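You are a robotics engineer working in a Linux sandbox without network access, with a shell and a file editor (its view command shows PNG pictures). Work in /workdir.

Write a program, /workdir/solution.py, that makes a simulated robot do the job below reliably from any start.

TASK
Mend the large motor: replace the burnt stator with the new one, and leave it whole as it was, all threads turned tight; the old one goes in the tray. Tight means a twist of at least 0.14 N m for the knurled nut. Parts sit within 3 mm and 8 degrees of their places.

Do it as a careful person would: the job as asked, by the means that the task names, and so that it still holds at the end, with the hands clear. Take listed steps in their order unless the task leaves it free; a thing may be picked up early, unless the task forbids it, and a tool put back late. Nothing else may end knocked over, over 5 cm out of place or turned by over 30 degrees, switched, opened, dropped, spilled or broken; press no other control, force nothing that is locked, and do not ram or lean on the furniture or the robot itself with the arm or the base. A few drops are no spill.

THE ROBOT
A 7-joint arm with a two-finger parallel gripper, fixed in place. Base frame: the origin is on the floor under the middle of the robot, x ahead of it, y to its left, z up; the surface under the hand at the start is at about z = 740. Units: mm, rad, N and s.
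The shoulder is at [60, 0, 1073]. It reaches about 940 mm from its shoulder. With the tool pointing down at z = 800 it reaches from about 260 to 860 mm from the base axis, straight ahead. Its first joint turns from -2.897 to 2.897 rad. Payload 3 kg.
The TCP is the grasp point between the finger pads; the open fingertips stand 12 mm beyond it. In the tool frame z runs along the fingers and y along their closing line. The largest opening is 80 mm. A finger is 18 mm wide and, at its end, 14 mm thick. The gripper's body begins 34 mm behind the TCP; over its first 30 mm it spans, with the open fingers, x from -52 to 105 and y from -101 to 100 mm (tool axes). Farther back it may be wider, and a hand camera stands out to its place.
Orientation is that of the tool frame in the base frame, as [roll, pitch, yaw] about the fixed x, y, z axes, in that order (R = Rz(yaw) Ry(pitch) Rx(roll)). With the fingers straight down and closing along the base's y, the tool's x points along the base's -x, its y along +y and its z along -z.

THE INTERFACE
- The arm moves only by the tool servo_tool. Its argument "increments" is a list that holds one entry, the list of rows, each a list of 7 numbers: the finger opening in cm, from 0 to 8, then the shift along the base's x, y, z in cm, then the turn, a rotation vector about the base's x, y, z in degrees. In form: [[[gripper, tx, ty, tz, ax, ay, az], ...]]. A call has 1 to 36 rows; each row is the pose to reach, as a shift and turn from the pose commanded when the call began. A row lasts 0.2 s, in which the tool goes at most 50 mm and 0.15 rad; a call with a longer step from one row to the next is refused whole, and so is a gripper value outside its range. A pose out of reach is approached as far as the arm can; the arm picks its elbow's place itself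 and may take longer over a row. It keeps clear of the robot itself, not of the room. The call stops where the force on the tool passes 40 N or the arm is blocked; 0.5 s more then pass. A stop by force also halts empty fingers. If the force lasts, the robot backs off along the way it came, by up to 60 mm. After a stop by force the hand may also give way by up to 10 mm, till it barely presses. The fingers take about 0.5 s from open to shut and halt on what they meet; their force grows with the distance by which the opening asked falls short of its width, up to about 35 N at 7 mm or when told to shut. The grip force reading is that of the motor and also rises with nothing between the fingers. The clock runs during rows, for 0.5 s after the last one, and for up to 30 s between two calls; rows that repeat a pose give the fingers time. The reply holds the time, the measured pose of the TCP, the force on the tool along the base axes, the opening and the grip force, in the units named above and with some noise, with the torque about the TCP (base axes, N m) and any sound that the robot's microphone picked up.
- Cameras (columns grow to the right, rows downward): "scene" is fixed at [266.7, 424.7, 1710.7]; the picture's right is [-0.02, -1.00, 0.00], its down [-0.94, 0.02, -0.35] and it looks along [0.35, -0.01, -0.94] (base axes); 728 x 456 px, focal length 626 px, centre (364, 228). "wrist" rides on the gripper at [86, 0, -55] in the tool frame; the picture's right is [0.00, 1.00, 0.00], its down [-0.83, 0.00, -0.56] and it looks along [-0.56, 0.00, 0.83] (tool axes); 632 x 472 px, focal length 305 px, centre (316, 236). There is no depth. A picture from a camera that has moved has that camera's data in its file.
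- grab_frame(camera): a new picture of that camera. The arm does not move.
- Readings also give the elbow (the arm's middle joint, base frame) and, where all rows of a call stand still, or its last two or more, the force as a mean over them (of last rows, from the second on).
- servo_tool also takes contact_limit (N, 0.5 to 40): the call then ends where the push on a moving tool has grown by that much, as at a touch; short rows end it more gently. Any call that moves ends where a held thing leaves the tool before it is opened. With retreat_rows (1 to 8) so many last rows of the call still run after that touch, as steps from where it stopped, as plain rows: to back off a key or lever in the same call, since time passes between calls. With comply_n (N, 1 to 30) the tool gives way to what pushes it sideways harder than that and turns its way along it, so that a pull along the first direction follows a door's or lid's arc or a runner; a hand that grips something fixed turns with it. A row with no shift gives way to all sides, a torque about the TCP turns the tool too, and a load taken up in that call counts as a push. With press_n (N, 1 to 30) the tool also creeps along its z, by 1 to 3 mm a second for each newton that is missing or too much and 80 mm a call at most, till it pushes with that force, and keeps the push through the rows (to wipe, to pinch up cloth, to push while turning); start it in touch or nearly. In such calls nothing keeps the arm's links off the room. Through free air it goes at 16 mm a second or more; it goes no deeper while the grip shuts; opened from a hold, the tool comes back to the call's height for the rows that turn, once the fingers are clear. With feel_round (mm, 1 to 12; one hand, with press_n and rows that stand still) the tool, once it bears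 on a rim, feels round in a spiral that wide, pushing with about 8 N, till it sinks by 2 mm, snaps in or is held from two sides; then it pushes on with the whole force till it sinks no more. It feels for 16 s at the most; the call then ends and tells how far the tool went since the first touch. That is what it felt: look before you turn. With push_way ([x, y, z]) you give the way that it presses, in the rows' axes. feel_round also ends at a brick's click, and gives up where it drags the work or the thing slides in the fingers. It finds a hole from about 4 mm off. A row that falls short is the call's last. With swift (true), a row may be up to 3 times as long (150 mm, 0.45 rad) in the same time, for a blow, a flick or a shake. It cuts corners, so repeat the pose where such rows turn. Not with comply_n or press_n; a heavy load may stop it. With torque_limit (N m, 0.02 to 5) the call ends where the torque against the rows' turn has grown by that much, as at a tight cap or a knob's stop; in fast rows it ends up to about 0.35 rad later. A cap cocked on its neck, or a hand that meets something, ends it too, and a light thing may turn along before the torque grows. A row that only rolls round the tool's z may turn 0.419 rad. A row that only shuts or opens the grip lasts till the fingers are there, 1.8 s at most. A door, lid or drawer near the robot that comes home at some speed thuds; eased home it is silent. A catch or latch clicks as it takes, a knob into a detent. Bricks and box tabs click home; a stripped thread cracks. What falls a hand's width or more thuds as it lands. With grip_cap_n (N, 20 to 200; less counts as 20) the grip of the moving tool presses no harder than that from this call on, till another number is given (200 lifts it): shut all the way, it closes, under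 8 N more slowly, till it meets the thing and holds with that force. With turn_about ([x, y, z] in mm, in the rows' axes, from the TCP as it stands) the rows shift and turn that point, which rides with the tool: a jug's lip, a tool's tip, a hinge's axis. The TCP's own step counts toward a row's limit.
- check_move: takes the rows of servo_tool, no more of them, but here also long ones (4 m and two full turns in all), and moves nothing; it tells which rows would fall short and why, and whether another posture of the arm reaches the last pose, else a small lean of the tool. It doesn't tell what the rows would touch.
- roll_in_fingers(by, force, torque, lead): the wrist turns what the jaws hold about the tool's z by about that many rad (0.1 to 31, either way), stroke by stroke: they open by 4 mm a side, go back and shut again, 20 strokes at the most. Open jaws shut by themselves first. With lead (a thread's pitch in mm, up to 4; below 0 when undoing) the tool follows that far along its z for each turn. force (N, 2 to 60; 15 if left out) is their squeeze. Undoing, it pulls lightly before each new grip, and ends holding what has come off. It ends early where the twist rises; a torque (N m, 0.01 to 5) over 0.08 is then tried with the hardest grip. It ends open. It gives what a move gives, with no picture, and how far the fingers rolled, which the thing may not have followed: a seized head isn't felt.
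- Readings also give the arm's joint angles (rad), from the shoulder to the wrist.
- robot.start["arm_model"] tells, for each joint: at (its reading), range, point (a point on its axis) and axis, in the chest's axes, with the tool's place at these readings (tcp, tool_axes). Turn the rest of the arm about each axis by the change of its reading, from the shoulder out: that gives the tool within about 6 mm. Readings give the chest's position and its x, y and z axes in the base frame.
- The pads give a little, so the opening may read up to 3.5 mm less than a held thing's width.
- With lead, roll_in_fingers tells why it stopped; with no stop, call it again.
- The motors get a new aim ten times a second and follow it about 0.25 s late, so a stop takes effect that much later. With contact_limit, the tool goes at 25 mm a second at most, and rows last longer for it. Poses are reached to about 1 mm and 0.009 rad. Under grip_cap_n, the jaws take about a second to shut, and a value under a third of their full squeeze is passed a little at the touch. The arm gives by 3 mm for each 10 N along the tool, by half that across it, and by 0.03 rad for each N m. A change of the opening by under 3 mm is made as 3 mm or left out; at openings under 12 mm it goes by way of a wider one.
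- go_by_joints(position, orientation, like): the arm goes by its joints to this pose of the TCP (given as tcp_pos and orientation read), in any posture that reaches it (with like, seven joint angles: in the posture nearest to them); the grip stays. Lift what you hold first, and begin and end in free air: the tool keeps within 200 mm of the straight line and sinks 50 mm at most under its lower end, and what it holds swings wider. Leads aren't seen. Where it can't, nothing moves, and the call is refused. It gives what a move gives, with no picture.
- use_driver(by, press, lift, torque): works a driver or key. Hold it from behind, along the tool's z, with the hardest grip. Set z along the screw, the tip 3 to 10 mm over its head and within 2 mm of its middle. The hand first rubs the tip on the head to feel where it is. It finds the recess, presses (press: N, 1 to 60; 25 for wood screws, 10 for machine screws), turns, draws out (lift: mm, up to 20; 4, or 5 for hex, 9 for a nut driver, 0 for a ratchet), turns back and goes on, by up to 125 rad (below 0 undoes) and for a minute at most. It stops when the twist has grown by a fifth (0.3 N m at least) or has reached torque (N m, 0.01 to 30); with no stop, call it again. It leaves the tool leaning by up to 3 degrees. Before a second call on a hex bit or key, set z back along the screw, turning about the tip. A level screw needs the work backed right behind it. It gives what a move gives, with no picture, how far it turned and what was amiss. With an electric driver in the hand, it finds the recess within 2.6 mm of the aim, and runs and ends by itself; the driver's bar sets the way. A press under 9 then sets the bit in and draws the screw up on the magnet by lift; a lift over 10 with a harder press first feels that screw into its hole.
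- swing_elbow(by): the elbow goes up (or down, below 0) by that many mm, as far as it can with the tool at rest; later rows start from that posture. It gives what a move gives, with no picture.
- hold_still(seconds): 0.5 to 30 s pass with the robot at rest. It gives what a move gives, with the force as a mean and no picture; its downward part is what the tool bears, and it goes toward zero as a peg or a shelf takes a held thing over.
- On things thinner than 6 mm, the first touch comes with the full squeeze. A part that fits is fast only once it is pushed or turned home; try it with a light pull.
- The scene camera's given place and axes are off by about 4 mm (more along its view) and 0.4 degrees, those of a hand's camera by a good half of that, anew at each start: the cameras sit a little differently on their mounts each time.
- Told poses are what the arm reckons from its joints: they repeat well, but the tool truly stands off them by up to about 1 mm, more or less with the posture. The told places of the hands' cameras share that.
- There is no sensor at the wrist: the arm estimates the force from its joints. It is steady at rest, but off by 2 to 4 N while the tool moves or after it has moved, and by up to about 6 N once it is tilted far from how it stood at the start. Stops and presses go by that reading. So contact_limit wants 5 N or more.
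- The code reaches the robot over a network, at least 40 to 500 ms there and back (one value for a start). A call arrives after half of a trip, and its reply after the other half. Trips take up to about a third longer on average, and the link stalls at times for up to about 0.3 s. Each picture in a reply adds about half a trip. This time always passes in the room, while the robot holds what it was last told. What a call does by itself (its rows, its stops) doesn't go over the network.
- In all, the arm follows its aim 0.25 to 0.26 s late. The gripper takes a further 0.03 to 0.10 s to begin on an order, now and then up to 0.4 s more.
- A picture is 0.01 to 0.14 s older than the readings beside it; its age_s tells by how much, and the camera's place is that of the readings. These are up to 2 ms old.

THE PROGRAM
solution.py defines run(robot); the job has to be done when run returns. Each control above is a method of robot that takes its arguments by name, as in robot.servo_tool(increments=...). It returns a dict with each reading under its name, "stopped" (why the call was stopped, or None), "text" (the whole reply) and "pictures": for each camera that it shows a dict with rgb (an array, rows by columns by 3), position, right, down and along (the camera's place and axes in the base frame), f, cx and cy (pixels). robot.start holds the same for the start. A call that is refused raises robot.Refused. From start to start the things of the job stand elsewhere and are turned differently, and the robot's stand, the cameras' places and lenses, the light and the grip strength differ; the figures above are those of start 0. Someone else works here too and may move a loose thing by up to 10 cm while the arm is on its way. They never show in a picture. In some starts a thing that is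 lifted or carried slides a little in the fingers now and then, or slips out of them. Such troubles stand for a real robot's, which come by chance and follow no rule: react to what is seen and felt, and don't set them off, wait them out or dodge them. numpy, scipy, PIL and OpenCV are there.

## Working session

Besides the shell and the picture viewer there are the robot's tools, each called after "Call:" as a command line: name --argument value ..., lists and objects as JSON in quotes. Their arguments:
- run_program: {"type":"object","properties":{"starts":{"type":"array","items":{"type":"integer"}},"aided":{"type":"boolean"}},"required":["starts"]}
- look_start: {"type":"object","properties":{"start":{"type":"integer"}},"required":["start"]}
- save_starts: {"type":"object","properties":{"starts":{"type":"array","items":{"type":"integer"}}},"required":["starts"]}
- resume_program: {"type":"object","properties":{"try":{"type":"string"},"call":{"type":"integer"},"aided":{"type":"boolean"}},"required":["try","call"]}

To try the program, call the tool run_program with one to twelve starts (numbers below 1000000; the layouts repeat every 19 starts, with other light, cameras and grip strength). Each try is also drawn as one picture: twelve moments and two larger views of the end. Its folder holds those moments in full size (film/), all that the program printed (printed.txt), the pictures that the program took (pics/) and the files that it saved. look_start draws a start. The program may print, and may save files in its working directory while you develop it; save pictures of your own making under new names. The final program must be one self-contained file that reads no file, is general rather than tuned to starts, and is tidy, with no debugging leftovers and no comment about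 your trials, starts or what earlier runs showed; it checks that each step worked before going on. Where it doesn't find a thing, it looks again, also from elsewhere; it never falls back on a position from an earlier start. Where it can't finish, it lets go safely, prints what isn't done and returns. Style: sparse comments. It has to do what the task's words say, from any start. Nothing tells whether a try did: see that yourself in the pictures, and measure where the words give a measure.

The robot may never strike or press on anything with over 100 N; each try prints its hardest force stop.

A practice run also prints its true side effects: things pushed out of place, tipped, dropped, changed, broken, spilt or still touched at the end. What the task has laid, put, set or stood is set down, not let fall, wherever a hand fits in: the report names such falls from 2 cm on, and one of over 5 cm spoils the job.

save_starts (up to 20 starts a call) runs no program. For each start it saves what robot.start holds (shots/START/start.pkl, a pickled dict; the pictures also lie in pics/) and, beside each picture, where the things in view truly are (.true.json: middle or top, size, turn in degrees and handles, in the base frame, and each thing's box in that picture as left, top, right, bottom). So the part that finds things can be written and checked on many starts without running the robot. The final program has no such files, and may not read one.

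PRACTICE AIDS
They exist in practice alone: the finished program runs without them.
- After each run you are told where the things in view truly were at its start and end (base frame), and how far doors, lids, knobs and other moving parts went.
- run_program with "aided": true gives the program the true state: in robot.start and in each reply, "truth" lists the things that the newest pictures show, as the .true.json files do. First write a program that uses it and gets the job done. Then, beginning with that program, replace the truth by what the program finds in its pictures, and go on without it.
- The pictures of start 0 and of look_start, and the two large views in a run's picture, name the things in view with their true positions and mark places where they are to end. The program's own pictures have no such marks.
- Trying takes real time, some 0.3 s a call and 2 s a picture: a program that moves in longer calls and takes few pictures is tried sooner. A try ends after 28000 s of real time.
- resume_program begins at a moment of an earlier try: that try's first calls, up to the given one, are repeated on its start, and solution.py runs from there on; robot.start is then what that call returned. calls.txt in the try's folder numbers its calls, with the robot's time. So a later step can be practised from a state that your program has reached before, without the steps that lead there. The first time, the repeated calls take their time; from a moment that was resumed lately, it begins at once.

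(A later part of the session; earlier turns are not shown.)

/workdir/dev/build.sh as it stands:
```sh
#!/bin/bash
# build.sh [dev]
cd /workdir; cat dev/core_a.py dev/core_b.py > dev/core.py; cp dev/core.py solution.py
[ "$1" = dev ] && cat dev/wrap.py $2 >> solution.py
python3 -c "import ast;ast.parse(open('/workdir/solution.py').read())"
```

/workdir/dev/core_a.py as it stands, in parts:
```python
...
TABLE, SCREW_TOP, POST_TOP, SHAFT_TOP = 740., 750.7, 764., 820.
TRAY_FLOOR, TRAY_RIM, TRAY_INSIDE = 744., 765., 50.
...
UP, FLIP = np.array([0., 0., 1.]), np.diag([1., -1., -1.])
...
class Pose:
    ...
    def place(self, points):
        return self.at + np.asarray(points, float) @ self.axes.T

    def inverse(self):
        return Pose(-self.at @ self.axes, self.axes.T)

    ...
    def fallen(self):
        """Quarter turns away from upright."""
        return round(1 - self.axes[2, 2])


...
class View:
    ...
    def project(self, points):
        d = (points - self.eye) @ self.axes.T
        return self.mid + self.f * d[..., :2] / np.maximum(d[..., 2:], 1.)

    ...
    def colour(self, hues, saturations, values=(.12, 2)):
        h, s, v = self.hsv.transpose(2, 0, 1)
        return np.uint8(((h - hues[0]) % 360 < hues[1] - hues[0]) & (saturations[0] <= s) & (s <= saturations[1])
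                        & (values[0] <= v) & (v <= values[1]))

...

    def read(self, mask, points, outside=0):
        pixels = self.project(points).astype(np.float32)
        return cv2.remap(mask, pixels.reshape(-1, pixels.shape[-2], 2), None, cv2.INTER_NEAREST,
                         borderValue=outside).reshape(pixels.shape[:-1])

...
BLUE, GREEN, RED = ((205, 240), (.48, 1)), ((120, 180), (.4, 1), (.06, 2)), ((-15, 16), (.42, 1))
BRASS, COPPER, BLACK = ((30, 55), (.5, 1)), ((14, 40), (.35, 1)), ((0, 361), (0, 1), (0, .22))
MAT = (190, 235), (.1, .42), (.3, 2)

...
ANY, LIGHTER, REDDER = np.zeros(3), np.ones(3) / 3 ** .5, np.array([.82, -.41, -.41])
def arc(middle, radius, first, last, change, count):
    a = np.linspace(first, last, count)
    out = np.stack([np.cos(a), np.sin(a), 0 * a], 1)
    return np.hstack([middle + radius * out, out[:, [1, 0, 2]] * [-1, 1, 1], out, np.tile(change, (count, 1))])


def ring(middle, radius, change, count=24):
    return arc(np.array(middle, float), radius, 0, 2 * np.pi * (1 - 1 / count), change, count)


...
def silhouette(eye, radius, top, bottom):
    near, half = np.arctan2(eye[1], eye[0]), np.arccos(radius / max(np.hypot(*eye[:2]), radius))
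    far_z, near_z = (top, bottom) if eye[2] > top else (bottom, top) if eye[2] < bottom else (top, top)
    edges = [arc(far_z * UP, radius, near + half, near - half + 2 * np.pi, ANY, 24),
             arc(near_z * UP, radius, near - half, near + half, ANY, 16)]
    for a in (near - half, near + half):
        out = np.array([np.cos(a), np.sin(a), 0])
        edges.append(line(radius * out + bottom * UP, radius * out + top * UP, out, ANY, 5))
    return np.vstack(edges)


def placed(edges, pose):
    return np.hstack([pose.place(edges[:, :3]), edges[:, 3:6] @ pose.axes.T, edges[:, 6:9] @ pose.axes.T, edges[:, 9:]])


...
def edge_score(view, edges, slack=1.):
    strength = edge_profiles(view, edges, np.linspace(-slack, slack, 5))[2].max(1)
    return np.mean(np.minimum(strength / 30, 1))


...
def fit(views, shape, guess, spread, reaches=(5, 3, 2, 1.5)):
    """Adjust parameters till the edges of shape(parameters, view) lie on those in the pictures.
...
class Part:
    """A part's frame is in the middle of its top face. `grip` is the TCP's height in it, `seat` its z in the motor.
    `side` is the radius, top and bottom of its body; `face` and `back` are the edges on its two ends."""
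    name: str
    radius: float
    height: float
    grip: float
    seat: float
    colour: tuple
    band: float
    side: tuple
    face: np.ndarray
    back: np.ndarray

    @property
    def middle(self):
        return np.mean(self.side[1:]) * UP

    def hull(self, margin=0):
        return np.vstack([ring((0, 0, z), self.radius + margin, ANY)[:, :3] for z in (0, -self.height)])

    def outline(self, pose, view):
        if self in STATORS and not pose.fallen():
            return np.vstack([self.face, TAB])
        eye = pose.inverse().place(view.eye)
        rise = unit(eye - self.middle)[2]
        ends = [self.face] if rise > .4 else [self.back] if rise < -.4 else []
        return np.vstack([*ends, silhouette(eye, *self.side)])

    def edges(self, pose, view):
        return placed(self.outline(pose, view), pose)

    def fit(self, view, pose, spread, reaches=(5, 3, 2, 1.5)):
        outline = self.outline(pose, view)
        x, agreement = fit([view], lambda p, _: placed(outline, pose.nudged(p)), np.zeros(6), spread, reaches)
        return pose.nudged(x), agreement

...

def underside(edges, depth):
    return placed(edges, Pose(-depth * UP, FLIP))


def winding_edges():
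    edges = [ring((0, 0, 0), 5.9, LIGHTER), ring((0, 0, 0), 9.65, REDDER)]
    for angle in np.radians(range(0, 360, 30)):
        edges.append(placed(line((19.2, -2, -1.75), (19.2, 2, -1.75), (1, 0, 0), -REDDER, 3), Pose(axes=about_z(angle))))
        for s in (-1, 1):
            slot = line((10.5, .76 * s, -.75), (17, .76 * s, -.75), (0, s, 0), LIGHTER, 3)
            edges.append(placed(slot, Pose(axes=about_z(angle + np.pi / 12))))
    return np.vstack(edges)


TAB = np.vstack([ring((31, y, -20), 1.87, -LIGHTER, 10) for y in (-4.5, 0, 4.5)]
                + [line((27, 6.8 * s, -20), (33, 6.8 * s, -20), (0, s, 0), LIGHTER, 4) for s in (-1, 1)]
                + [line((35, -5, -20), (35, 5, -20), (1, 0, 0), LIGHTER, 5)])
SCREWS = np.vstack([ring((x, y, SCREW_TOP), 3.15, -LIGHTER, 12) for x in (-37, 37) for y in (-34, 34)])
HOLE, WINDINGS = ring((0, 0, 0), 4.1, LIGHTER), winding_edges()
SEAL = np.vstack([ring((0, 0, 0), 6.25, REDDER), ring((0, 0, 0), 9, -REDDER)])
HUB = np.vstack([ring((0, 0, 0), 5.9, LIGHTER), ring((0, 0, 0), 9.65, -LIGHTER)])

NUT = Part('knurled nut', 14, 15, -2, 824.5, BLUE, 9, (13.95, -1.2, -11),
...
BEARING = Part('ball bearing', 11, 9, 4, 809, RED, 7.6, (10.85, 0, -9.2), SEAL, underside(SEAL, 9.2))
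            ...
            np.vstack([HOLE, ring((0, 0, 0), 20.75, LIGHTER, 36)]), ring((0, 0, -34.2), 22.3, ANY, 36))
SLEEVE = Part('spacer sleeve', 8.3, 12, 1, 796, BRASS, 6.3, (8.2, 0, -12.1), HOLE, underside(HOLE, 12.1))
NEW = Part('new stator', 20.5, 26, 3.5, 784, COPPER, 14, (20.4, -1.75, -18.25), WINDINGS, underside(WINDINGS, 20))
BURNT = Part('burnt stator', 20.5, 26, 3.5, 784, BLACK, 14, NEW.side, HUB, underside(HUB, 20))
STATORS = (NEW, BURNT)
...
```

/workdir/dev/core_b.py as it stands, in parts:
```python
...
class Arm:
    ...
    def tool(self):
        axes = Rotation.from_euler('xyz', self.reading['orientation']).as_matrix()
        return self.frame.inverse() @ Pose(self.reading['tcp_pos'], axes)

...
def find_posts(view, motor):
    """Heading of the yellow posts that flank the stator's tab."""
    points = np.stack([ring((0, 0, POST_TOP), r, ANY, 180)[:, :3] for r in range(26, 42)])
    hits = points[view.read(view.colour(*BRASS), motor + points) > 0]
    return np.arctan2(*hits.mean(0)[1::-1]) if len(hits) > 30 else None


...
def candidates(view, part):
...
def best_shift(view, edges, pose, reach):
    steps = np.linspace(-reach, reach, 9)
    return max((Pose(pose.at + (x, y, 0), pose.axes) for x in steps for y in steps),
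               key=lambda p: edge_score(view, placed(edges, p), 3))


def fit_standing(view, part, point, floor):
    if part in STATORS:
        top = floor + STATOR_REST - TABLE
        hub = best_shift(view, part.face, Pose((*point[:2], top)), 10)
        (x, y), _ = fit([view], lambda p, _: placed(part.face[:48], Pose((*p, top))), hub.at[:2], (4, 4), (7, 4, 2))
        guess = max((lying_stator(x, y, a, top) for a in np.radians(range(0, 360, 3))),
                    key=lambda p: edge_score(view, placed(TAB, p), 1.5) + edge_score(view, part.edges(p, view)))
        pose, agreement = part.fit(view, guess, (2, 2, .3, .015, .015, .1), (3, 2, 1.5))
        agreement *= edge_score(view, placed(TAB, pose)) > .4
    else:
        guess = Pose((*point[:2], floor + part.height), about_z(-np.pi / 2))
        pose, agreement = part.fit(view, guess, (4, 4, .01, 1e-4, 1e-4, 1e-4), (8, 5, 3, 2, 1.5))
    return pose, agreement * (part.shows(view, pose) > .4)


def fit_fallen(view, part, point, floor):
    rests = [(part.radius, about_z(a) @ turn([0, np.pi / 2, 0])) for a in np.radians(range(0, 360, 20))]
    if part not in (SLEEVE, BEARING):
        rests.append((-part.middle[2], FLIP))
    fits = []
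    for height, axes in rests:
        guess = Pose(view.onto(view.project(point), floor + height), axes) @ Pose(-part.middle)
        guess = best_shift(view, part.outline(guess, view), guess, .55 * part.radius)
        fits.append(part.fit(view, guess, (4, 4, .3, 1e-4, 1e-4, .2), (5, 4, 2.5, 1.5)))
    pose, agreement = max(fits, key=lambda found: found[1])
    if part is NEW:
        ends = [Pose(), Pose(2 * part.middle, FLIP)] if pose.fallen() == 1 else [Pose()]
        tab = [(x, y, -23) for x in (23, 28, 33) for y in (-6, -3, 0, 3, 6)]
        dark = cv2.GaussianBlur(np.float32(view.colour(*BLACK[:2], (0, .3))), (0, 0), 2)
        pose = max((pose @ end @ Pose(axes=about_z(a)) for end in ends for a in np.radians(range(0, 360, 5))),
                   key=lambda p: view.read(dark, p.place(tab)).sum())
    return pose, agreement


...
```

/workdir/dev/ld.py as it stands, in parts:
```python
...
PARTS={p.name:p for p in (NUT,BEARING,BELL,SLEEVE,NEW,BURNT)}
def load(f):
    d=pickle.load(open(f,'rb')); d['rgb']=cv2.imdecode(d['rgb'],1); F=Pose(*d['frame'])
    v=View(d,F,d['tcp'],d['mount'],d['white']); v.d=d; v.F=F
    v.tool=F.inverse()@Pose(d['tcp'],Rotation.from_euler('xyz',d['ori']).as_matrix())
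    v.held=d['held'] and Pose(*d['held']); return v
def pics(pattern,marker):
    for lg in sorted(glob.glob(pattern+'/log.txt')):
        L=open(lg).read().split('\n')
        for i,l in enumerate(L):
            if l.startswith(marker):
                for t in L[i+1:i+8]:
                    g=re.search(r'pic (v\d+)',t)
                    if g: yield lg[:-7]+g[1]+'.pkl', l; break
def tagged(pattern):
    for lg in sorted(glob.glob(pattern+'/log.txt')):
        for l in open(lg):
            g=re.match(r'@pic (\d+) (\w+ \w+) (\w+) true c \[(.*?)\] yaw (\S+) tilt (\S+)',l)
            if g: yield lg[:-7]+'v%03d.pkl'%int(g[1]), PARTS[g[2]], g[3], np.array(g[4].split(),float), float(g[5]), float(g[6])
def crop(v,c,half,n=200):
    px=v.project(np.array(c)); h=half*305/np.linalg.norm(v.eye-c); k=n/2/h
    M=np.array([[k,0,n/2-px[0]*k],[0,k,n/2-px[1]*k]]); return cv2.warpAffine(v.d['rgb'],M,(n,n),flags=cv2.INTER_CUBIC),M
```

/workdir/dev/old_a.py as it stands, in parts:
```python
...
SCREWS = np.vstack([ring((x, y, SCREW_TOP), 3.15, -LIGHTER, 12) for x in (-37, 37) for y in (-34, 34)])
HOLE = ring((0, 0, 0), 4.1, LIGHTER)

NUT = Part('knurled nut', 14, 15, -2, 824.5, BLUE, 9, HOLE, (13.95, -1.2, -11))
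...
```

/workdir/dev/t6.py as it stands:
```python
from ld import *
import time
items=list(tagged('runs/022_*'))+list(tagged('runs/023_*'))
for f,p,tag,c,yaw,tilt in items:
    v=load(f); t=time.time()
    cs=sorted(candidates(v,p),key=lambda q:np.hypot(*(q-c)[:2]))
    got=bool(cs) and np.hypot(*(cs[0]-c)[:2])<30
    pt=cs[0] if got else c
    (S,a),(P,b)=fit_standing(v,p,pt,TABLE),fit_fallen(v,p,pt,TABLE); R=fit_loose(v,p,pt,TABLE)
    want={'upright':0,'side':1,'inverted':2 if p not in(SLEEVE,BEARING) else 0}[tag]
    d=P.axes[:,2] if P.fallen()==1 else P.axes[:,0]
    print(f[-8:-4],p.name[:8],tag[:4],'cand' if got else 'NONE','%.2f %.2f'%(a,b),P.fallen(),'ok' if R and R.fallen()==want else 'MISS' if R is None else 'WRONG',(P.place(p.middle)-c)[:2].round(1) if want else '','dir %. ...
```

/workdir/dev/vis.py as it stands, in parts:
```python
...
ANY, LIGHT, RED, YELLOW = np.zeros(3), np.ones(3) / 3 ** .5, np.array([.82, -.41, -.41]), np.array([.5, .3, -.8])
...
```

View /tmp/m.png

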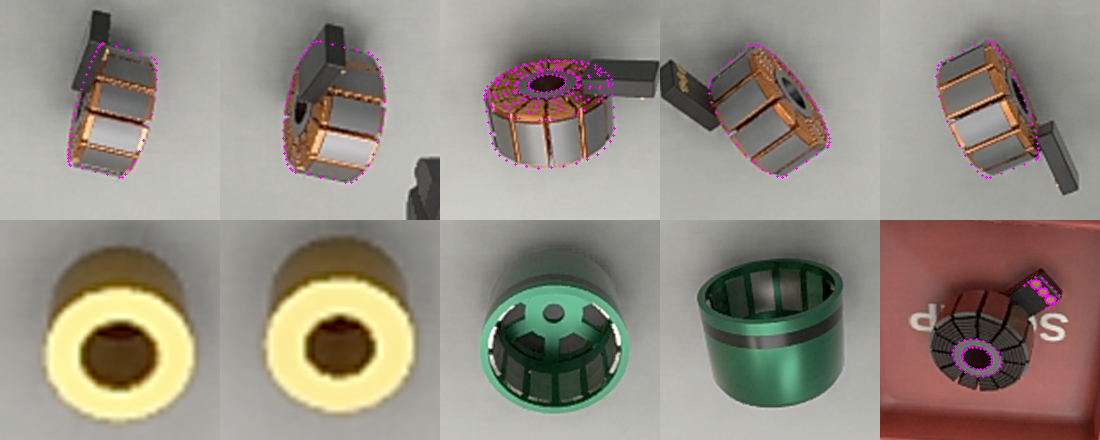

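```bash
cd /workdir; python3 - <<'EOF'
a=open('dev/core_a.py').read()
def sub(s,old,new,count=1):
    assert s.count(old)>=1,old
    return s.replace(old,new,count)
a=sub(a,'''    `side` is the radius, top and bottom of its body; `face` and `back` are the edges on its two ends."""''',
'''    `side` is the radius, top and bottom of its body; `face` and `back` are the edges on its two ends;
    `marks` are edges that tell how it is turned."""''')
a=sub(a,'''    back: np.ndarray
''','''    back: np.ndarray
    marks: np.ndarray = None
''')
a=sub(a,'np.vstack([self.face, TAB])','np.vstack([self.face, self.marks])')
a=sub(a,"    edges = [ring((0, 0, 0), 5.9, LIGHTER), ring((0, 0, 0), 9.65, REDDER)]\n","    edges = []\n")
a=sub(a,"HOLE, WINDINGS = ring((0, 0, 0), 4.1, LIGHTER), winding_edges()\n","HOLE = ring((0, 0, 0), 4.1, LIGHTER)\n")
a=sub(a,"HUB = np.vstack([ring((0, 0, 0), 5.9, LIGHTER), ring((0, 0, 0), 9.65, -LIGHTER)])\n",
"NEW_HUB, BURNT_HUB = (np.vstack([ring((0, 0, 0), 5.9, LIGHTER), ring((0, 0, 0), 9.65, change)])\n                      for change in (REDDER, -LIGHTER))\n")
a=sub(a,"(20.4, -1.75, -18.25), WINDINGS, underside(WINDINGS, 20))","(20.4, -1.75, -18.25),\n           NEW_HUB, underside(NEW_HUB, 20), np.vstack([winding_edges(), TAB]))")
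a=sub(a,"NEW.side, HUB, underside(HUB, 20))","NEW.side, BURNT_HUB, underside(BURNT_HUB, 20), TAB)")
a=sub(a,"796, BRASS, 6.3,","796, BRASS, 6.3,")
a=sub(a,"BRASS, COPPER, BLACK = ((30, 55), (.5, 1)), ((14, 40), (.35, 1)), ((0, 361), (0, 1), (0, .22))\nMAT = (190, 235), (.1, .42), (.3, 2)",
"YELLOW, BRASS, COPPER = ((30, 55), (.5, 1)), ((30, 64), (.3, 1)), ((14, 40), (.35, 1))\nBLACK, MAT = ((0, 361), (0, 1), (0, .22)), ((190, 235), (.1, .42), (.3, 2))")
open('dev/core_a.py','w').write(a)
b=open('dev/core_b.py').read()
b=sub(b,"view.colour(*BRASS), motor","view.colour(*YELLOW), motor")
b=sub(b,"placed(part.face[:48], Pose((*p, top)))","placed(part.face, Pose((*p, top)))")
b=sub(b,'''    steps = np.linspace(-reach, reach, 9)
    return max((Pose(pose.at + (x, y, 0), pose.axes) for x in steps for y in steps),
               key=lambda p: edge_score(view, placed(edges, p), 3))''','''    steps = np.arange(-reach, reach + 1, 2)
    return max((Pose(pose.at + (x, y, 0), pose.axes) for x in steps for y in steps),
               key=lambda p: edge_score(view, placed(edges, p), 2))''')
b=sub(b,'''        guess = best_shift(view, part.outline(guess, view), guess, .55 * part.radius)
        fits.append(part.fit(view, guess, (4, 4, .3, 1e-4, 1e-4, .2), (5, 4, 2.5, 1.5)))''','''        guess = best_shift(view, part.outline(guess, view), guess, .55 * part.radius)
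        fits.append(part.fit(view, guess, (4, 4, .3, 1e-4, 1e-4, .2), (4, 3, 2, 1.5)))''')
b=sub(b,"range(0, 360, 20))]\n    if part not in (SLEEVE","range(0, 360, 15))]\n    if part not in (SLEEVE")
open('dev/core_b.py','w').write(b)
EOF
dev/build.sh dev; python3 dev/t6.py | awk '{print}' | grep -v "upri.* ok\|s inve.* ok\|bea inve.* ok"
```

```text
v005 motor be inve cand 0.73 0.87 2 ok [-0.4 -0.9] dir -1  1.1s
v006 motor be inve cand 0.65 0.91 2 ok [-0.6 -1.1] dir 6  1.1s
v007 motor be inve cand 0.48 0.64 2 MISS [ 2.5 -1.7] dir 17  1.0s
v008 motor be inve cand 0.00 0.84 2 ok [-0.3 -1. ] dir 1  1.0s
v009 motor be inve cand 0.33 0.87 2 ok [-0.5 -1.4] dir -3  1.0s
v010 motor be side cand 0.00 0.86 1 ok [-0.3 -0.7] dir 165  1.1s
v011 motor be side cand 0.00 0.88 1 ok [-0.4 -1.1] dir -14  1.1s
v012 motor be side cand 0.00 0.54 1 MISS [-3.8  0.9] dir 90  1.1s
v013 motor be side cand 0.20 0.86 1 ok [ 0.2 -1. ] dir 165  1.0s
v014 motor be side cand 0.00 0.90 1 ok [-0.2 -1.5] dir -15  1.0s
v026 knurled  inve cand 0.65 0.98 2 ok [-0.4 -0.6] dir -4  0.4s
v027 knurled  inve cand 0.72 0.94 2 ok [-0.5  0.5] dir 3  0.5s
v028 knurled  inve cand 0.66 1.00 2 ok [-0.4 -1. ] dir -2  0.4s
v029 knurled  inve cand 0.69 0.98 2 ok [-0.4 -0.7] dir -2  0.4s
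v030 knurled  inve cand 0.65 0.97 2 ok [-0.1 -0.5] dir -2  0.4s
v031 knurled  side cand 0.41 0.86 1 ok [-2.9  0.4] dir 164  0.4s
v032 knurled  side cand 0.27 0.94 1 ok [-2.9  0.1] dir 167  0.5s
v033 knurled  side cand 0.65 0.94 1 ok [-2.3 -0.5] dir 166  0.4s
v034 knurled  side cand 0.18 0.90 1 ok [-2.5  0.1] dir 165  0.4s
v035 knurled  side cand 0.35 0.88 1 ok [-2.4 -0.4] dir -14  0.4s
v052 spacer s side cand 0.45 1.00 1 ok [-0.7 -1.4] dir 165  0.2s
v053 spacer s side cand 0.45 0.97 1 ok [-0.4 -2. ] dir 165  0.3s
v054 spacer s side cand 0.57 0.99 1 ok [-0.3 -1.6] dir -14  0.3s
v055 spacer s side cand 0.46 1.00 1 ok [-0.6 -1.1] dir -15  0.2s
v056 spacer s side cand 0.32 1.00 1 ok [-0.5 -1. ] dir -16  0.2s
v073 ball bea side NONE 0.00 0.98 1 ok [-1.5 -1.5] dir 165  0.3s
v074 ball bea side cand 0.00 1.00 1 ok [-1.3 -1.4] dir 166  0.3s
v075 ball bea side cand 0.00 0.99 1 ok [-0.8 -1. ] dir 165  0.3s
v076 ball bea side cand 0.00 0.92 1 ok [-1.3 -1. ] dir 163  0.3s
v077 ball bea side NONE 0.00 0.92 1 ok [-0.8 -0.5] dir -16  0.3s
v008 new stat inve cand 0.00 0.78 2 MISS [ 6.7 -0.6] dir -179 [-1. -0.  0.] 0.8s
v009 new stat inve cand 0.52 0.94 2 ok [ 6.7 -0.4] dir -176 [-1.  -0.1  0. ] 0.8s
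v010 new stat inve cand 0.00 0.86 2 ok [ 6.7 -0.8] dir -179 [-1. -0.  0.] 0.8s
v011 new stat inve cand 0.00 0.86 2 ok [ 7.  -0.5] dir -176 [-1.  -0.1  0. ] 0.8s
v012 new stat inve cand 0.00 0.92 2 ok [ 6.9 -0.8] dir -177 [-1. -0.  0.] 0.8s
v018 new stat side cand 0.00 0.60 1 MISS [-2.3  6.4] dir 166 [-0.2 -0.9  0.4] 0.8s
v019 new stat side cand 0.00 0.90 1 ok [-0.7  5.7] dir 164 [-0.3 -0.9  0.3] 0.8s
v020 new stat side cand 0.00 0.91 1 ok [-1.   6.9] dir 165 [-0.3 -0.9  0.3] 0.8s
v021 new stat side cand 0.00 0.84 1 ok [-2.2  7.3] dir 165 [-0.1 -0.2 -1. ] 0.8s
v022 new stat side cand 0.00 0.68 1 MISS [-0.9  7.2] dir 163 [-0.3 -0.9  0.2] 0.8s
```

```bash
cd /workdir; cat > dev/t7.py <<'EOF'
# all candidates of all parts in 'locate' pictures: compare with truth
from ld import *
import sys
from multiprocessing import Pool
def truth(v):
    return {t['name']:(v.F.inverse().place(t['centre']),t['tilt']) for t in v.d['truth'] or [] if t['name'] in PARTS}
def one(f):
    v=load(f); T=truth(v); out=[]
    if v.tool.at[2]>900 or v.tool.at[2]<840 or v.d['w']<5: return out
    for p in PARTS.values():
        for pt in candidates(v,p):
            if np.hypot(*(pt-v.tool.at)[:2])>135: continue
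            real=p.name in T and np.hypot(*(T[p.name][0]-pt)[:2])<20
            if real and T[p.name][0][2]>768: continue
            fl=TRAY_FLOOR if p is BURNT and real else TABLE
            (S,a),(P,b)=fit_standing(v,p,pt,fl),fit_fallen(v,p,pt,fl)
            out.append((f,p.name,real,T[p.name][1] if real else -1,round(float(a),2),round(float(b),2),P.fallen(),pt[:2].round().tolist()))
    return out
if __name__=='__main__':
    fs=[f for f,l in pics('runs/018_*','>> locate')]
    fs=fs[::2]+glob.glob('runs/018_start9/v02*.pkl')+glob.glob('runs/018_start14/v029.pkl')
    print(len(fs),flush=True)
    with Pool(2) as P: R=[r for o in P.imap_unordered(one,fs) for r in o]
    pickle.dump(R,open('/tmp/t7.pkl','wb'))
EOF
time OMP_NUM_THREADS=1 OPENBLAS_NUM_THREADS=1 timeout 570 python3 dev/t7.py
```

```text
76
real	1m17.880s
user	2m31.835s
sys	0m0.152s
```

```bash
cd /workdir; cat > dev/t7s.py <<'EOF'
import pickle,numpy as np,collections
R=pickle.load(open('/tmp/t7.pkl','rb'))
for name in sorted({r[1] for r in R}):
    T=[r for r in R if r[1]==name and r[2] and r[3]<20]; F=[r for r in R if r[1]==name and not r[2]]
    print(name,'true n',len(T),'standing',np.percentile([r[4] for r in T],[0,10,50]) if T else '','rival-standing max',max([round(r[5]-r[4],2) for r in T],default=''))
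    print('   false n',len(F),'standing max',max([r[4] for r in F],default=0),'fallen top',[(r[0][9:],r[5],r[6],r[7]) for r in sorted(F,key=lambda r:-r[5])[:4]])
    print('   low', [(r[0][9:],r[4],r[5]) for r in T if r[4]<.7][:6])
    print('   fallen true',[(r[0][9:],r[3],r[4],r[5],r[6]) for r in R if r[1]==name and r[2] and r[3]>20])
EOF
python3 dev/t7s.py
```

```text
ball bearing true n 22 standing [0.8   0.811 0.945] rival-standing max -0.02
   false n 59 standing max 0.32 fallen top [('start16/v012.pkl', 1.0, 1, [-15.0, 108.0]), ('start18/v008.pkl', 0.92, 1, [-35.0, 110.0]), ('start9/v094.pkl', 0.92, 1, [-10.0, 166.0]), ('start9/v074.pkl', 0.92, 1, [-3.0, 166.0])]
   low []
   fallen true []
burnt stator true n 1 standing [0.89 0.89 0.89] rival-standing max -0.29
   false n 33 standing max 0.41 fallen top [('start10/v022.pkl', 0.82, 1, [3.0, -24.0]), ('start18/v022.pkl', 0.74, 1, [1.0, -8.0]), ('start16/v012.pkl', 0.7, 1, [-10.0, 90.0]), ('start13/v022.pkl', 0.68, 1, [-88.0, -132.0])]
   low []
   fallen true []
knurled nut true n 25 standing [0.96 1.   1.  ] rival-standing max -0.22
   false n 0 standing max 0 fallen top []
   low []
   fallen true []
motor bell true n 13 standing [0.    0.852 0.89 ] rival-standing max 0.59
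   false n 0 standing max 0 fallen top []
   low [('start6/v018.pkl', 0.0, 0.59)]
   fallen true [('start14/v028.pkl', 180, 0.65, 0.88, 2), ('start14/v038.pkl', 180, 0.55, 0.84, 2), ('start14/v058.pkl', 180, 0.57, 0.77, 2), ('start14/v070.pkl', 180, 0.57, 0.83, 2)]
new stator true n 19 standing [0.   0.5  0.92] rival-standing max 0.64
   false n 33 standing max 0.45 fallen top [('start10/v022.pkl', 0.82, 1, [1.0, -33.0]), ('start15/v014.pkl', 0.78, 1, [-1.0, 23.0]), ('start6/v014.pkl', 0.76, 1, [-1.0, 22.0]), ('start16/v016.pkl', 0.74, 1, [-1.0, 21.0])]
   low [('start15/v010.pkl', 0.0, 0.64), ('start18/v012.pkl', 0.46, 0.7), ('start9/v010.pkl', 0.51, 0.66)]
   fallen true [('start9/v038.pkl', 180, 0.0, 0.67, 2), ('start9/v094.pkl', 180, 0.0, 0.89, 2), ('start9/v074.pkl', 180, 0.57, 0.94, 2), ('start9/v026.pkl', 180, 0.0, 0.91, 2), ('start9/v022.pkl', 180, 0.0, 0.87, 2), ('start9/v020.pkl', 180, 0.0, 0.7, 1)]
spacer sleeve true n 9 standing [0.99 0.99 1.  ] rival-standing max -0.17
   false n 62 standing max 0.64 fallen top [('start17/v012.pkl', 0.96, 1, [-0.0, -25.0]), ('start14/v008.pkl', 0.94, 1, [7.0, -25.0]), ('start10/v016.pkl', 0.92, 1, [-0.0, -25.0]), ('start14/v016.pkl', 0.92, 1, [0.0, -25.0])]
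   low []
   fallen true []
```

```bash
cd /workdir; cat > dev/t7.py <<'EOF'
# all candidates of all parts in 'locate' pictures: compare with truth
from ld import *
import sys
from multiprocessing import Pool
def truth(v):
    return {t['name']:(v.F.inverse().place(t['centre']),t['tilt']) for t in v.d['truth'] or [] if t['name'] in PARTS}
def one(f):
    v=load(f); T=truth(v); out=[]
    if v.tool.at[2]>900 or v.tool.at[2]<840 or v.d['w']<5: return out
    for p in PARTS.values():
        for pt in candidates(v,p):
            if np.hypot(*(pt-v.tool.at)[:2])>135: continue
            real=p.name in T and np.hypot(*(T[p.name][0]-pt)[:2])<20
            if real and T[p.name][0][2]>768: continue
            fl=TRAY_FLOOR if p is BURNT and real else TABLE
            (S,a),(P,b)=fit_standing(v,p,pt,fl),fit_fallen(v,p,pt,fl)
            out.append((f,p.name,real,T[p.name][1] if real else -1,round(float(a),2),round(float(b),2),P.fallen(),pt[:2].round().tolist(),(S.at,S.axes),(P.at,P.axes)))
    return out
if __name__=='__main__':
    fs=[f for f,l in pics('runs/018_*','>> locate')]
    fs=fs[1::2]+fs[::4]+glob.glob('runs/018_start9/v0[23]*.pkl')+glob.glob('runs/018_start14/v0[234]*.pkl')+[i[0] for i in list(tagged('runs/022_*'))+list(tagged('runs/023_*')) if i[2]!='upright']
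    fs=sorted(set(fs)); print(len(fs),flush=True)
    with Pool(2) as P: R=[r for o in P.imap_unordered(one,fs) for r in o]
    pickle.dump(R,open('/tmp/t7.pkl','wb'))
EOF
time OMP_NUM_THREADS=1 OPENBLAS_NUM_THREADS=1 timeout 570 python3 dev/t7.py
cat > dev/t8.py <<'EOF'
from ld import *
R=pickle.load(open('/tmp/t7.pkl','rb'))
def cover(v,pts):
    m=np.zeros(v.size[::-1],np.uint8); cv2.fillConvexPoly(m,cv2.convexHull(np.int32(v.project(pts).round())),1); return m
def feats(v,p,P):
    m=cover(v,P.place(p.hull())); d=cv2.distanceTransform(1-m,cv2.DIST_L2,3); band=(d>2.5)&(d<7)
    rough=np.linalg.norm(cv2.morphologyEx(v.soft,cv2.MORPH_GRADIENT,np.ones((3,3))),axis=2)
    return round(float((rough[band]<25).mean()),2),round(float(v.colour(*p.colour)[m>0].mean()),2)
for name in sorted({r[1] for r in R}):
    p=PARTS[name]; print('==',name)
    T=[(r[5],*feats(load(r[0]),p,Pose(*r[9]))) for r in R if r[1]==name and r[2] and (r[3]>20 and not (r[3]>170 and p in (SLEEVE,BEARING))) and r[5]>.6]
    print(' true',sorted(T,key=lambda t:t[1])[:12],'min colour',min([t[2] for t in T],default=''))
    F=[(r[5],*feats(load(r[0]),p,Pose(*r[9])),r[0][9:-4],r[7]) for r in R if r[1]==name and not r[2] and r[5]>.6]
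    print(' false',len(F),sorted(F,key=lambda t:-t[1])[:5])
    F=[(r[4],*feats(load(r[0]),p,Pose(*r[8])),r[0][9:-4],r[7]) for r in R if r[1]==name and not r[2] and r[4]>.5]
    print(' false standing',F[:5])
EOF
python3 dev/t8.py
```

```text
192
== ball bearing
 true [(1.0, 0.86, 0.0), (0.99, 0.88, 0.11), (0.92, 0.99, 0.01)] min colour 0.0
 false 112 [(0.86, 0.64, 0.02, 'start15/v012', [-54.0, 94.0]), (0.64, 0.64, 0.05, 'start6/v021', [-220.0, -184.0]), (0.82, 0.61, 0.04, 'start9/v016', [-48.0, 83.0]), (0.7, 0.6, 0.03, 'start14/v008', [9.0, 109.0]), (0.74, 0.59, 0.05, 'start15/v016', [-38.0, 121.0])]
 false standing []
== burnt stator
 true [] min colour 
 false 34 [(0.68, 0.86, 0.36, 'start6/v010', [-189.0, -209.0]), (0.72, 0.84, 0.69, 'start14/v020', [25.0, -30.0]), (0.7, 0.8, 0.37, 'start15/v008', [-40.0, 88.0]), (0.68, 0.8, 0.54, 'start6/v012', [-180.0, -204.0]), (0.62, 0.77, 0.49, 'start6/v006', [-188.0, -218.0])]
 false standing [(0.57, 0.62, 0.67, 'start14/v024', [12.0, -23.0])]
== knurled nut
 true [(0.98, 0.89, 0.74), (1.0, 0.89, 0.77), (0.94, 0.9, 0.7), (0.94, 0.9, 0.65), (0.88, 0.91, 0.66), (0.86, 0.95, 0.65), (0.98, 0.99, 0.77), (0.9, 0.99, 0.53), (0.94, 0.99, 0.68), (0.97, 1.0, 0.76)] min colour 0.53
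 false 0 []
 false standing []
== motor bell
 true [(0.64, 0.86, 0.43), (0.88, 0.89, 0.5), (0.81, 0.94, 0.44), (0.84, 0.95, 0.41), (0.8, 0.95, 0.42), (0.8, 0.95, 0.44), (0.78, 0.96, 0.44), (0.78, 0.96, 0.43), (0.81, 0.96, 0.44), (0.87, 0.96, 0.43), (0.81, 0.96, 0.44), (0.84, 0.96, 0.44)] min colour 0.41
 false 0 []
 false standing []
== new stator
 true [(0.8, 0.62, 0.28), (0.7, 0.68, 0.24), (0.94, 0.81, 0.39), (0.67, 0.83, 0.25), (0.91, 0.93, 0.43), (0.78, 0.93, 0.4), (0.87, 0.94, 0.42), (0.9, 0.94, 0.43), (0.89, 0.94, 0.43), (0.84, 0.94, 0.28), (0.84, 0.95, 0.43), (0.89, 0.95, 0.43)] min colour 0.22
 false 30 [(0.84, 0.95, 0.29, 'start6/v008', [-235.0, -80.0]), (0.78, 0.95, 0.29, 'start6/v018', [-234.0, -82.0]), (0.62, 0.87, 0.34, 'start9/v036', [-274.0, -70.0]), (0.8, 0.84, 0.34, 'start6/v033', [-258.0, -76.0]), (0.62, 0.83, 0.3, 'start9/v034', [-307.0, -70.0])]
 false standing []
== spacer sleeve
 true [(0.97, 0.82, 0.83), (1.0, 0.85, 0.87), (1.0, 0.95, 0.88), (1.0, 0.97, 0.93), (0.99, 0.99, 0.89)] min colour 0.83
 false 123 [(0.72, 0.9, 0.5, 'start9/v037', [11.0, -25.0]), (0.68, 0.82, 0.41, 'start9/v037', [-11.0, -25.0]), (0.82, 0.78, 0.28, 'start14/v020', [-51.0, 19.0]), (0.8, 0.78, 1.0, 'start9/v036', [-275.0, -58.0]), (0.9, 0.75, 0.96, 'start9/v023', [-275.0, -59.0])]
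 false standing [(0.55, 0.49, 0.46, 'start14/v008', [7.0, -25.0]), (0.51, 0.48, 0.6, 'start14/v025', [-0.0, 37.0]), (0.61, 0.5, 0.31, 'start16/v014', [-0.0, -25.0]), (0.57, 0.4, 0.51, 'start16/v027', [6.0, -11.0]), (0.61, 0.42, 0.44, 'start16/v025', [6.0, -12.0])]
real	2m59.689s
user	5m54.623s
sys	0m0.464s
```

```bash
cd /workdir; cat > dev/m6.py <<'EOF'
from ld import *
R=pickle.load(open('/tmp/t7.pkl','rb'))
def show(v,c,p,P,half,n=190):
    im,M=crop(v,c,half,n); im=np.uint8(255*(im/255.)**.7)
    for q in v.project(p.edges(P,v)[:,:3]): cv2.circle(im,tuple(int(round(x)) for x in M@[*q,1]),1,(255,0,255),-1)
    return im
out=[]
for r in R:
    if (r[1]=='new stator' and not r[2] and r[5]>.77 and r[7][0]<-200) or (r[1]=='spacer sleeve' and not r[2] and r[5]>.85 and r[7][0]<-200):
        v=load(r[0]); P=Pose(*r[9]); print(r[:8]); out.append(show(v,P.at,PARTS[r[1]],P,45))
cv2.imwrite('/tmp/m.png',np.hstack(out[:6])[...,::-1])
EOF
python3 dev/m6.py
```

```text
('runs/018_start9/v023.pkl', 'spacer sleeve', False, -1, 0.47, 0.9, 1, [-275.0, -59.0])
('runs/018_start9/v027.pkl', 'spacer sleeve', False, -1, 0.43, 0.92, 1, [-275.0, -59.0])
('runs/018_start9/v034.pkl', 'spacer sleeve', False, -1, 0.41, 0.86, 1, [-275.0, -59.0])
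('runs/018_start9/v036.pkl', 'spacer sleeve', False, -1, 0.43, 0.9, 1, [-315.0, -58.0])
('runs/022_start6/v033.pkl', 'new stator', np.False_, -1, 0.21, 0.8, 1, [-258.0, -76.0])
('runs/023_start6/v008.pkl', 'new stator', np.False_, -1, 0.0, 0.84, 1, [-235.0, -80.0])
('runs/023_start6/v018.pkl', 'new stator', np.False_, -1, 0.0, 0.78, 1, [-234.0, -82.0])
('runs/023_start6/v021.pkl', 'spacer sleeve', np.False_, -1, 0.5, 0.86, 1, [-235.0, -59.0])
```

View /tmp/m.png

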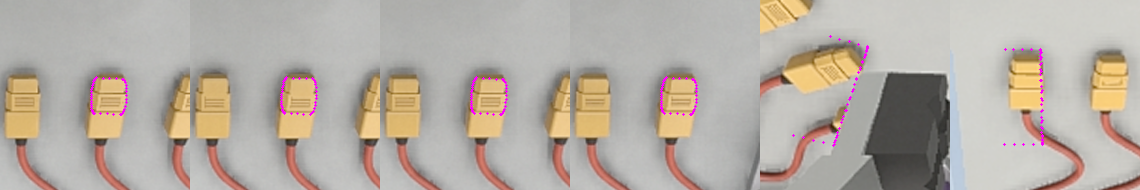

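```bash
cd /workdir; python3 - <<'EOF'
a=open('dev/core_a.py').read()
def sub(s,old,new,count=1):
    assert s.count(old)>=1,old
    return s.replace(old,new,count)
a=sub(a,'''    far_z, near_z = (top, bottom) if eye[2] > top else (bottom, top) if eye[2] < bottom else (top, top)
    edges = [arc(far_z * UP, radius, near + half, near - half + 2 * np.pi, ANY, 24),
             arc(near_z * UP, radius, near - half, near + half, ANY, 16)]
''','''    edges = [arc(z * UP, radius, near + half, near - half + 2 * np.pi, ANY, 24) if end_shows
             else arc(z * UP, radius, near - half, near + half, ANY, 16)
             for z, end_shows in ((top, eye[2] > top), (bottom, eye[2] < bottom))]
''')
a=sub(a,'''    def read(self, mask''','''    def cover(self, points):
        """Mask of the points' convex hull."""
        hull = cv2.convexHull(np.int32(self.project(points).round()))
        return cv2.fillConvexPoly(np.zeros(self.size[::-1], np.uint8), hull, 1)

    def read(self, mask''')
a=sub(a,'''.mean()


def underside''','''.mean()

    def stands_out(self, view, pose):
        """Share of a band around the part that is plain and of another colour."""
        gap = cv2.distanceTransform(1 - view.cover(pose.place(self.hull())), cv2.DIST_L2, 3)
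        plain = np.linalg.norm(cv2.morphologyEx(view.soft, cv2.MORPH_GRADIENT, np.ones((3, 3))), axis=2) < 25
        return np.sum((plain & (view.colour(*self.colour) == 0))[(2.5 < gap) & (gap < 7)]) / max(np.sum((2.5 < gap) & (gap < 7)), 1)


def underside''')
open('dev/core_a.py','w').write(a)
EOF
dev/build.sh dev
cat > dev/t8.py <<'EOF'
from ld import *
R=pickle.load(open('/tmp/t7.pkl','rb'))
def feats(v,p,P):
    m=v.cover(P.place(p.hull()))
    return round(float(p.stands_out(v,P)),2),round(float(v.colour(*p.colour)[m>0].mean()),2)
for name in sorted({r[1] for r in R}):
    p=PARTS[name]; print('==',name)
    T=[(r[5],*feats(load(r[0]),p,Pose(*r[9]))) for r in R if r[1]==name and r[2] and (r[3]>20 and not (r[3]>170 and p in (SLEEVE,BEARING)))]
    print(' true',len(T),sorted(T,key=lambda t:min(t[:2]))[:9])
    F=[(r[5],*feats(load(r[0]),p,Pose(*r[9])),r[0][7:-4],r[7]) for r in R if r[1]==name and not r[2] and r[5]>.55]
    print(' false',len(F),sorted(F,key=lambda t:-min(t[:2]))[:4])
    F=[(r[4],*feats(load(r[0]),p,Pose(*r[8]))) for r in R if r[1]==name and not r[2] and r[4]>.5]
    print(' false standing',F[:5])
    T=[(r[4],*feats(load(r[0]),p,Pose(*r[8]))) for r in R if r[1]==name and r[2] and r[3]<20]
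    print(' true standing',len(T),sorted(T,key=lambda t:min(t[:2]))[:6],'max rival gap',max([round(r[5]-r[4],2) for r in R if r[1]==name and r[2] and r[3]<20 and r[4]>.6],default=0))
EOF
time OMP_NUM_THREADS=1 OPENBLAS_NUM_THREADS=1 timeout 570 python3 dev/t7.py; python3 dev/t8.py
```

```text
192
== ball bearing
 true 3 [(1.0, 0.86, 0.0), (0.99, 0.88, 0.11), (0.92, 0.99, 0.01)]
 false 115 [(0.66, 0.65, 0.02, '8_start15/v012', [-54.0, 94.0]), (0.64, 0.64, 0.05, '3_start6/v021', [-220.0, -184.0]), (0.82, 0.61, 0.04, '8_start9/v016', [-48.0, 83.0]), (0.7, 0.6, 0.03, '8_start14/v008', [9.0, 109.0])]
 false standing []
 true standing 40 [(0.8, 1.0, 0.16), (0.8, 1.0, 0.18), (0.81, 0.93, 0.2), (1.0, 0.81, 0.22), (0.81, 0.99, 0.19), (0.82, 1.0, 0.16)] max rival gap -0.02
== burnt stator
 true 0 []
 false 46 [(0.72, 0.74, 0.69, '8_start14/v020', [25.0, -30.0]), (0.7, 0.79, 0.37, '8_start15/v008', [-40.0, 88.0]), (0.68, 0.68, 0.44, '2_start6/v011', [-184.0, -202.0]), (0.64, 0.73, 0.35, '2_start6/v013', [-184.0, -207.0])]
 false standing [(0.57, 0.26, 0.67)]
 true standing 5 [(0.3, 0.76, 0.7), (0.3, 0.76, 0.66), (0.33, 0.76, 0.66), (0.33, 0.75, 0.66), (0.34, 0.73, 0.61)] max rival gap 0
== knurled nut
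 true 10 [(0.86, 0.95, 0.65), (0.88, 0.91, 0.66), (0.98, 0.89, 0.74), (1.0, 0.89, 0.77), (0.94, 0.9, 0.7), (0.94, 0.9, 0.65), (0.9, 0.99, 0.53), (0.94, 0.99, 0.68), (0.97, 1.0, 0.76)]
 false 0 []
 false standing []
 true standing 69 [(0.14, 0.98, 0.62), (0.51, 0.94, 0.74), (0.54, 0.97, 0.83), (0.73, 0.98, 0.82), (1.0, 0.76, 0.7), (0.78, 0.98, 0.81)] max rival gap -0.14
== motor bell
 true 21 [(0.79, 0.57, 0.41), (0.64, 0.86, 0.43), (0.77, 0.96, 0.44), (0.78, 0.96, 0.44), (0.8, 0.95, 0.42), (0.8, 0.95, 0.44), (0.81, 0.94, 0.44), (0.81, 0.96, 0.44), (0.81, 0.96, 0.44)]
 false 0 []
 false standing []
 true standing 19 [(0.0, 0.82, 0.58), (0.72, 0.95, 0.64), (0.85, 0.97, 0.69), (0.85, 0.99, 0.7), (0.86, 0.97, 0.7), (0.87, 0.96, 0.71)] max rival gap -0.09
== new stator
 true 19 [(0.6, 0.94, 0.19), (0.8, 0.61, 0.28), (0.7, 0.67, 0.24), (0.67, 0.83, 0.25), (0.68, 0.95, 0.27), (0.78, 0.93, 0.4), (0.94, 0.81, 0.39), (0.84, 0.95, 0.43), (0.84, 0.94, 0.28)]
 false 47 [(0.7, 0.75, 0.16, '8_start10/v026', [-6.0, -34.0]), (0.7, 0.64, 0.2, '8_start11/v014', [-0.0, 22.0]), (0.68, 0.64, 0.16, '8_start9/v014', [1.0, 23.0]), (0.64, 0.84, 0.34, '2_start6/v033', [-258.0, -76.0])]
 false standing []
 true standing 32 [(0.0, 0.78, 0.13), (0.0, 0.74, 0.18), (0.0, 0.86, 0.26), (0.46, 0.92, 0.22), (0.48, 0.69, 0.29), (0.63, 0.93, 0.28)] max rival gap 0.07
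== spacer sleeve
 true 5 [(0.97, 0.82, 0.83), (1.0, 0.85, 0.87), (1.0, 0.95, 0.88), (1.0, 0.97, 0.93), (0.99, 0.99, 0.89)]
 false 122 [(0.82, 0.74, 0.28, '8_start14/v020', [-51.0, 19.0]), (0.82, 0.63, 1.0, '8_start9/v036', [-235.0, -58.0]), (0.84, 0.62, 0.98, '3_start6/v011', [-275.0, -59.0]), (0.76, 0.61, 0.8, '3_start6/v010', [-312.0, -61.0])]
 false standing [(0.55, 0.49, 0.46), (0.51, 0.38, 0.6), (0.61, 0.37, 0.31), (0.57, 0.4, 0.51), (0.61, 0.42, 0.44)]
 true standing 12 [(1.0, 0.82, 0.98), (0.99, 0.98, 0.96), (0.99, 0.98, 0.97), (1.0, 0.98, 0.93), (1.0, 0.99, 0.96), (0.99, 0.99, 0.92)] max rival gap -0.2
real	2m59.610s
user	5m53.954s
sys	0m0.870s
```

```bash
cd /workdir; cat > dev/m6.py <<'EOF'
from ld import *
R=pickle.load(open('/tmp/t7.pkl','rb'))
def show(v,c,p,P,half,n=150):
    im,M=crop(v,c,half,n); im=np.uint8(255*(im/255.)**.7)
    for q in v.project(p.edges(P,v)[:,:3]): cv2.circle(im,tuple(int(round(x)) for x in M@[*q,1]),0,(255,0,255),-1)
    return im
out=[]
for r in R:
    if r[2] and r[3]<20 and r[4]<.7:
        v=load(r[0]); P=Pose(*r[8]); print(r[0][7:],r[1],r[4],r[7],v.tool.at.round()); out.append(show(v,P.at,PARTS[r[1]],P,45))
out+= [out[0]*0]*(-len(out)%8)
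cv2.imwrite('/tmp/m.png',np.vstack([np.hstack(out[k:k+8]) for k in range(0,len(out),8)])[...,::-1])
EOF
python3 dev/m6.py
```

```text
8_start14/v021.pkl burnt stator 0.33 [113.0, -70.0] [ -0.   0. 849.]
8_start14/v024.pkl burnt stator 0.33 [113.0, -70.0] [ -1.  -0. 849.]
8_start14/v025.pkl burnt stator 0.3 [112.0, -69.0] [  0.   1. 850.]
8_start14/v030.pkl burnt stator 0.34 [114.0, -70.0] [  0.  -0. 870.]
8_start14/v047.pkl burnt stator 0.3 [113.0, -70.0] [  0.  -0. 850.]
8_start15/v012.pkl new stator 0.0 [-39.0, 109.0] [  0.   0. 850.]
8_start15/v010.pkl new stator 0.0 [-42.0, 108.0] [ -1.  -1. 850.]
8_start18/v012.pkl new stator 0.46 [-33.0, 117.0] [ -0.   0. 850.]
8_start18/v010.pkl new stator 0.63 [-36.0, 117.0] [ -0.  -0. 850.]
8_start6/v018.pkl motor bell 0.0 [-87.0, -112.0] [-153.  -44.  876.]
8_start9/v012.pkl new stator 0.48 [-36.0, 80.0] [ -0.  -1. 850.]
8_start9/v016.pkl new stator 0.0 [-35.0, 79.0] [  0.  -1. 849.]
2_start6/v049.pkl knurled nut 0.14 [-89.0, -182.0] [-195. -202.  860.]
2_start6/v054.pkl knurled nut 0.54 [-88.0, -183.0] [-191. -202.  860.]
2_start6/v075.pkl knurled nut 0.51 [-88.0, -182.0] [-192. -201.  860.]
```

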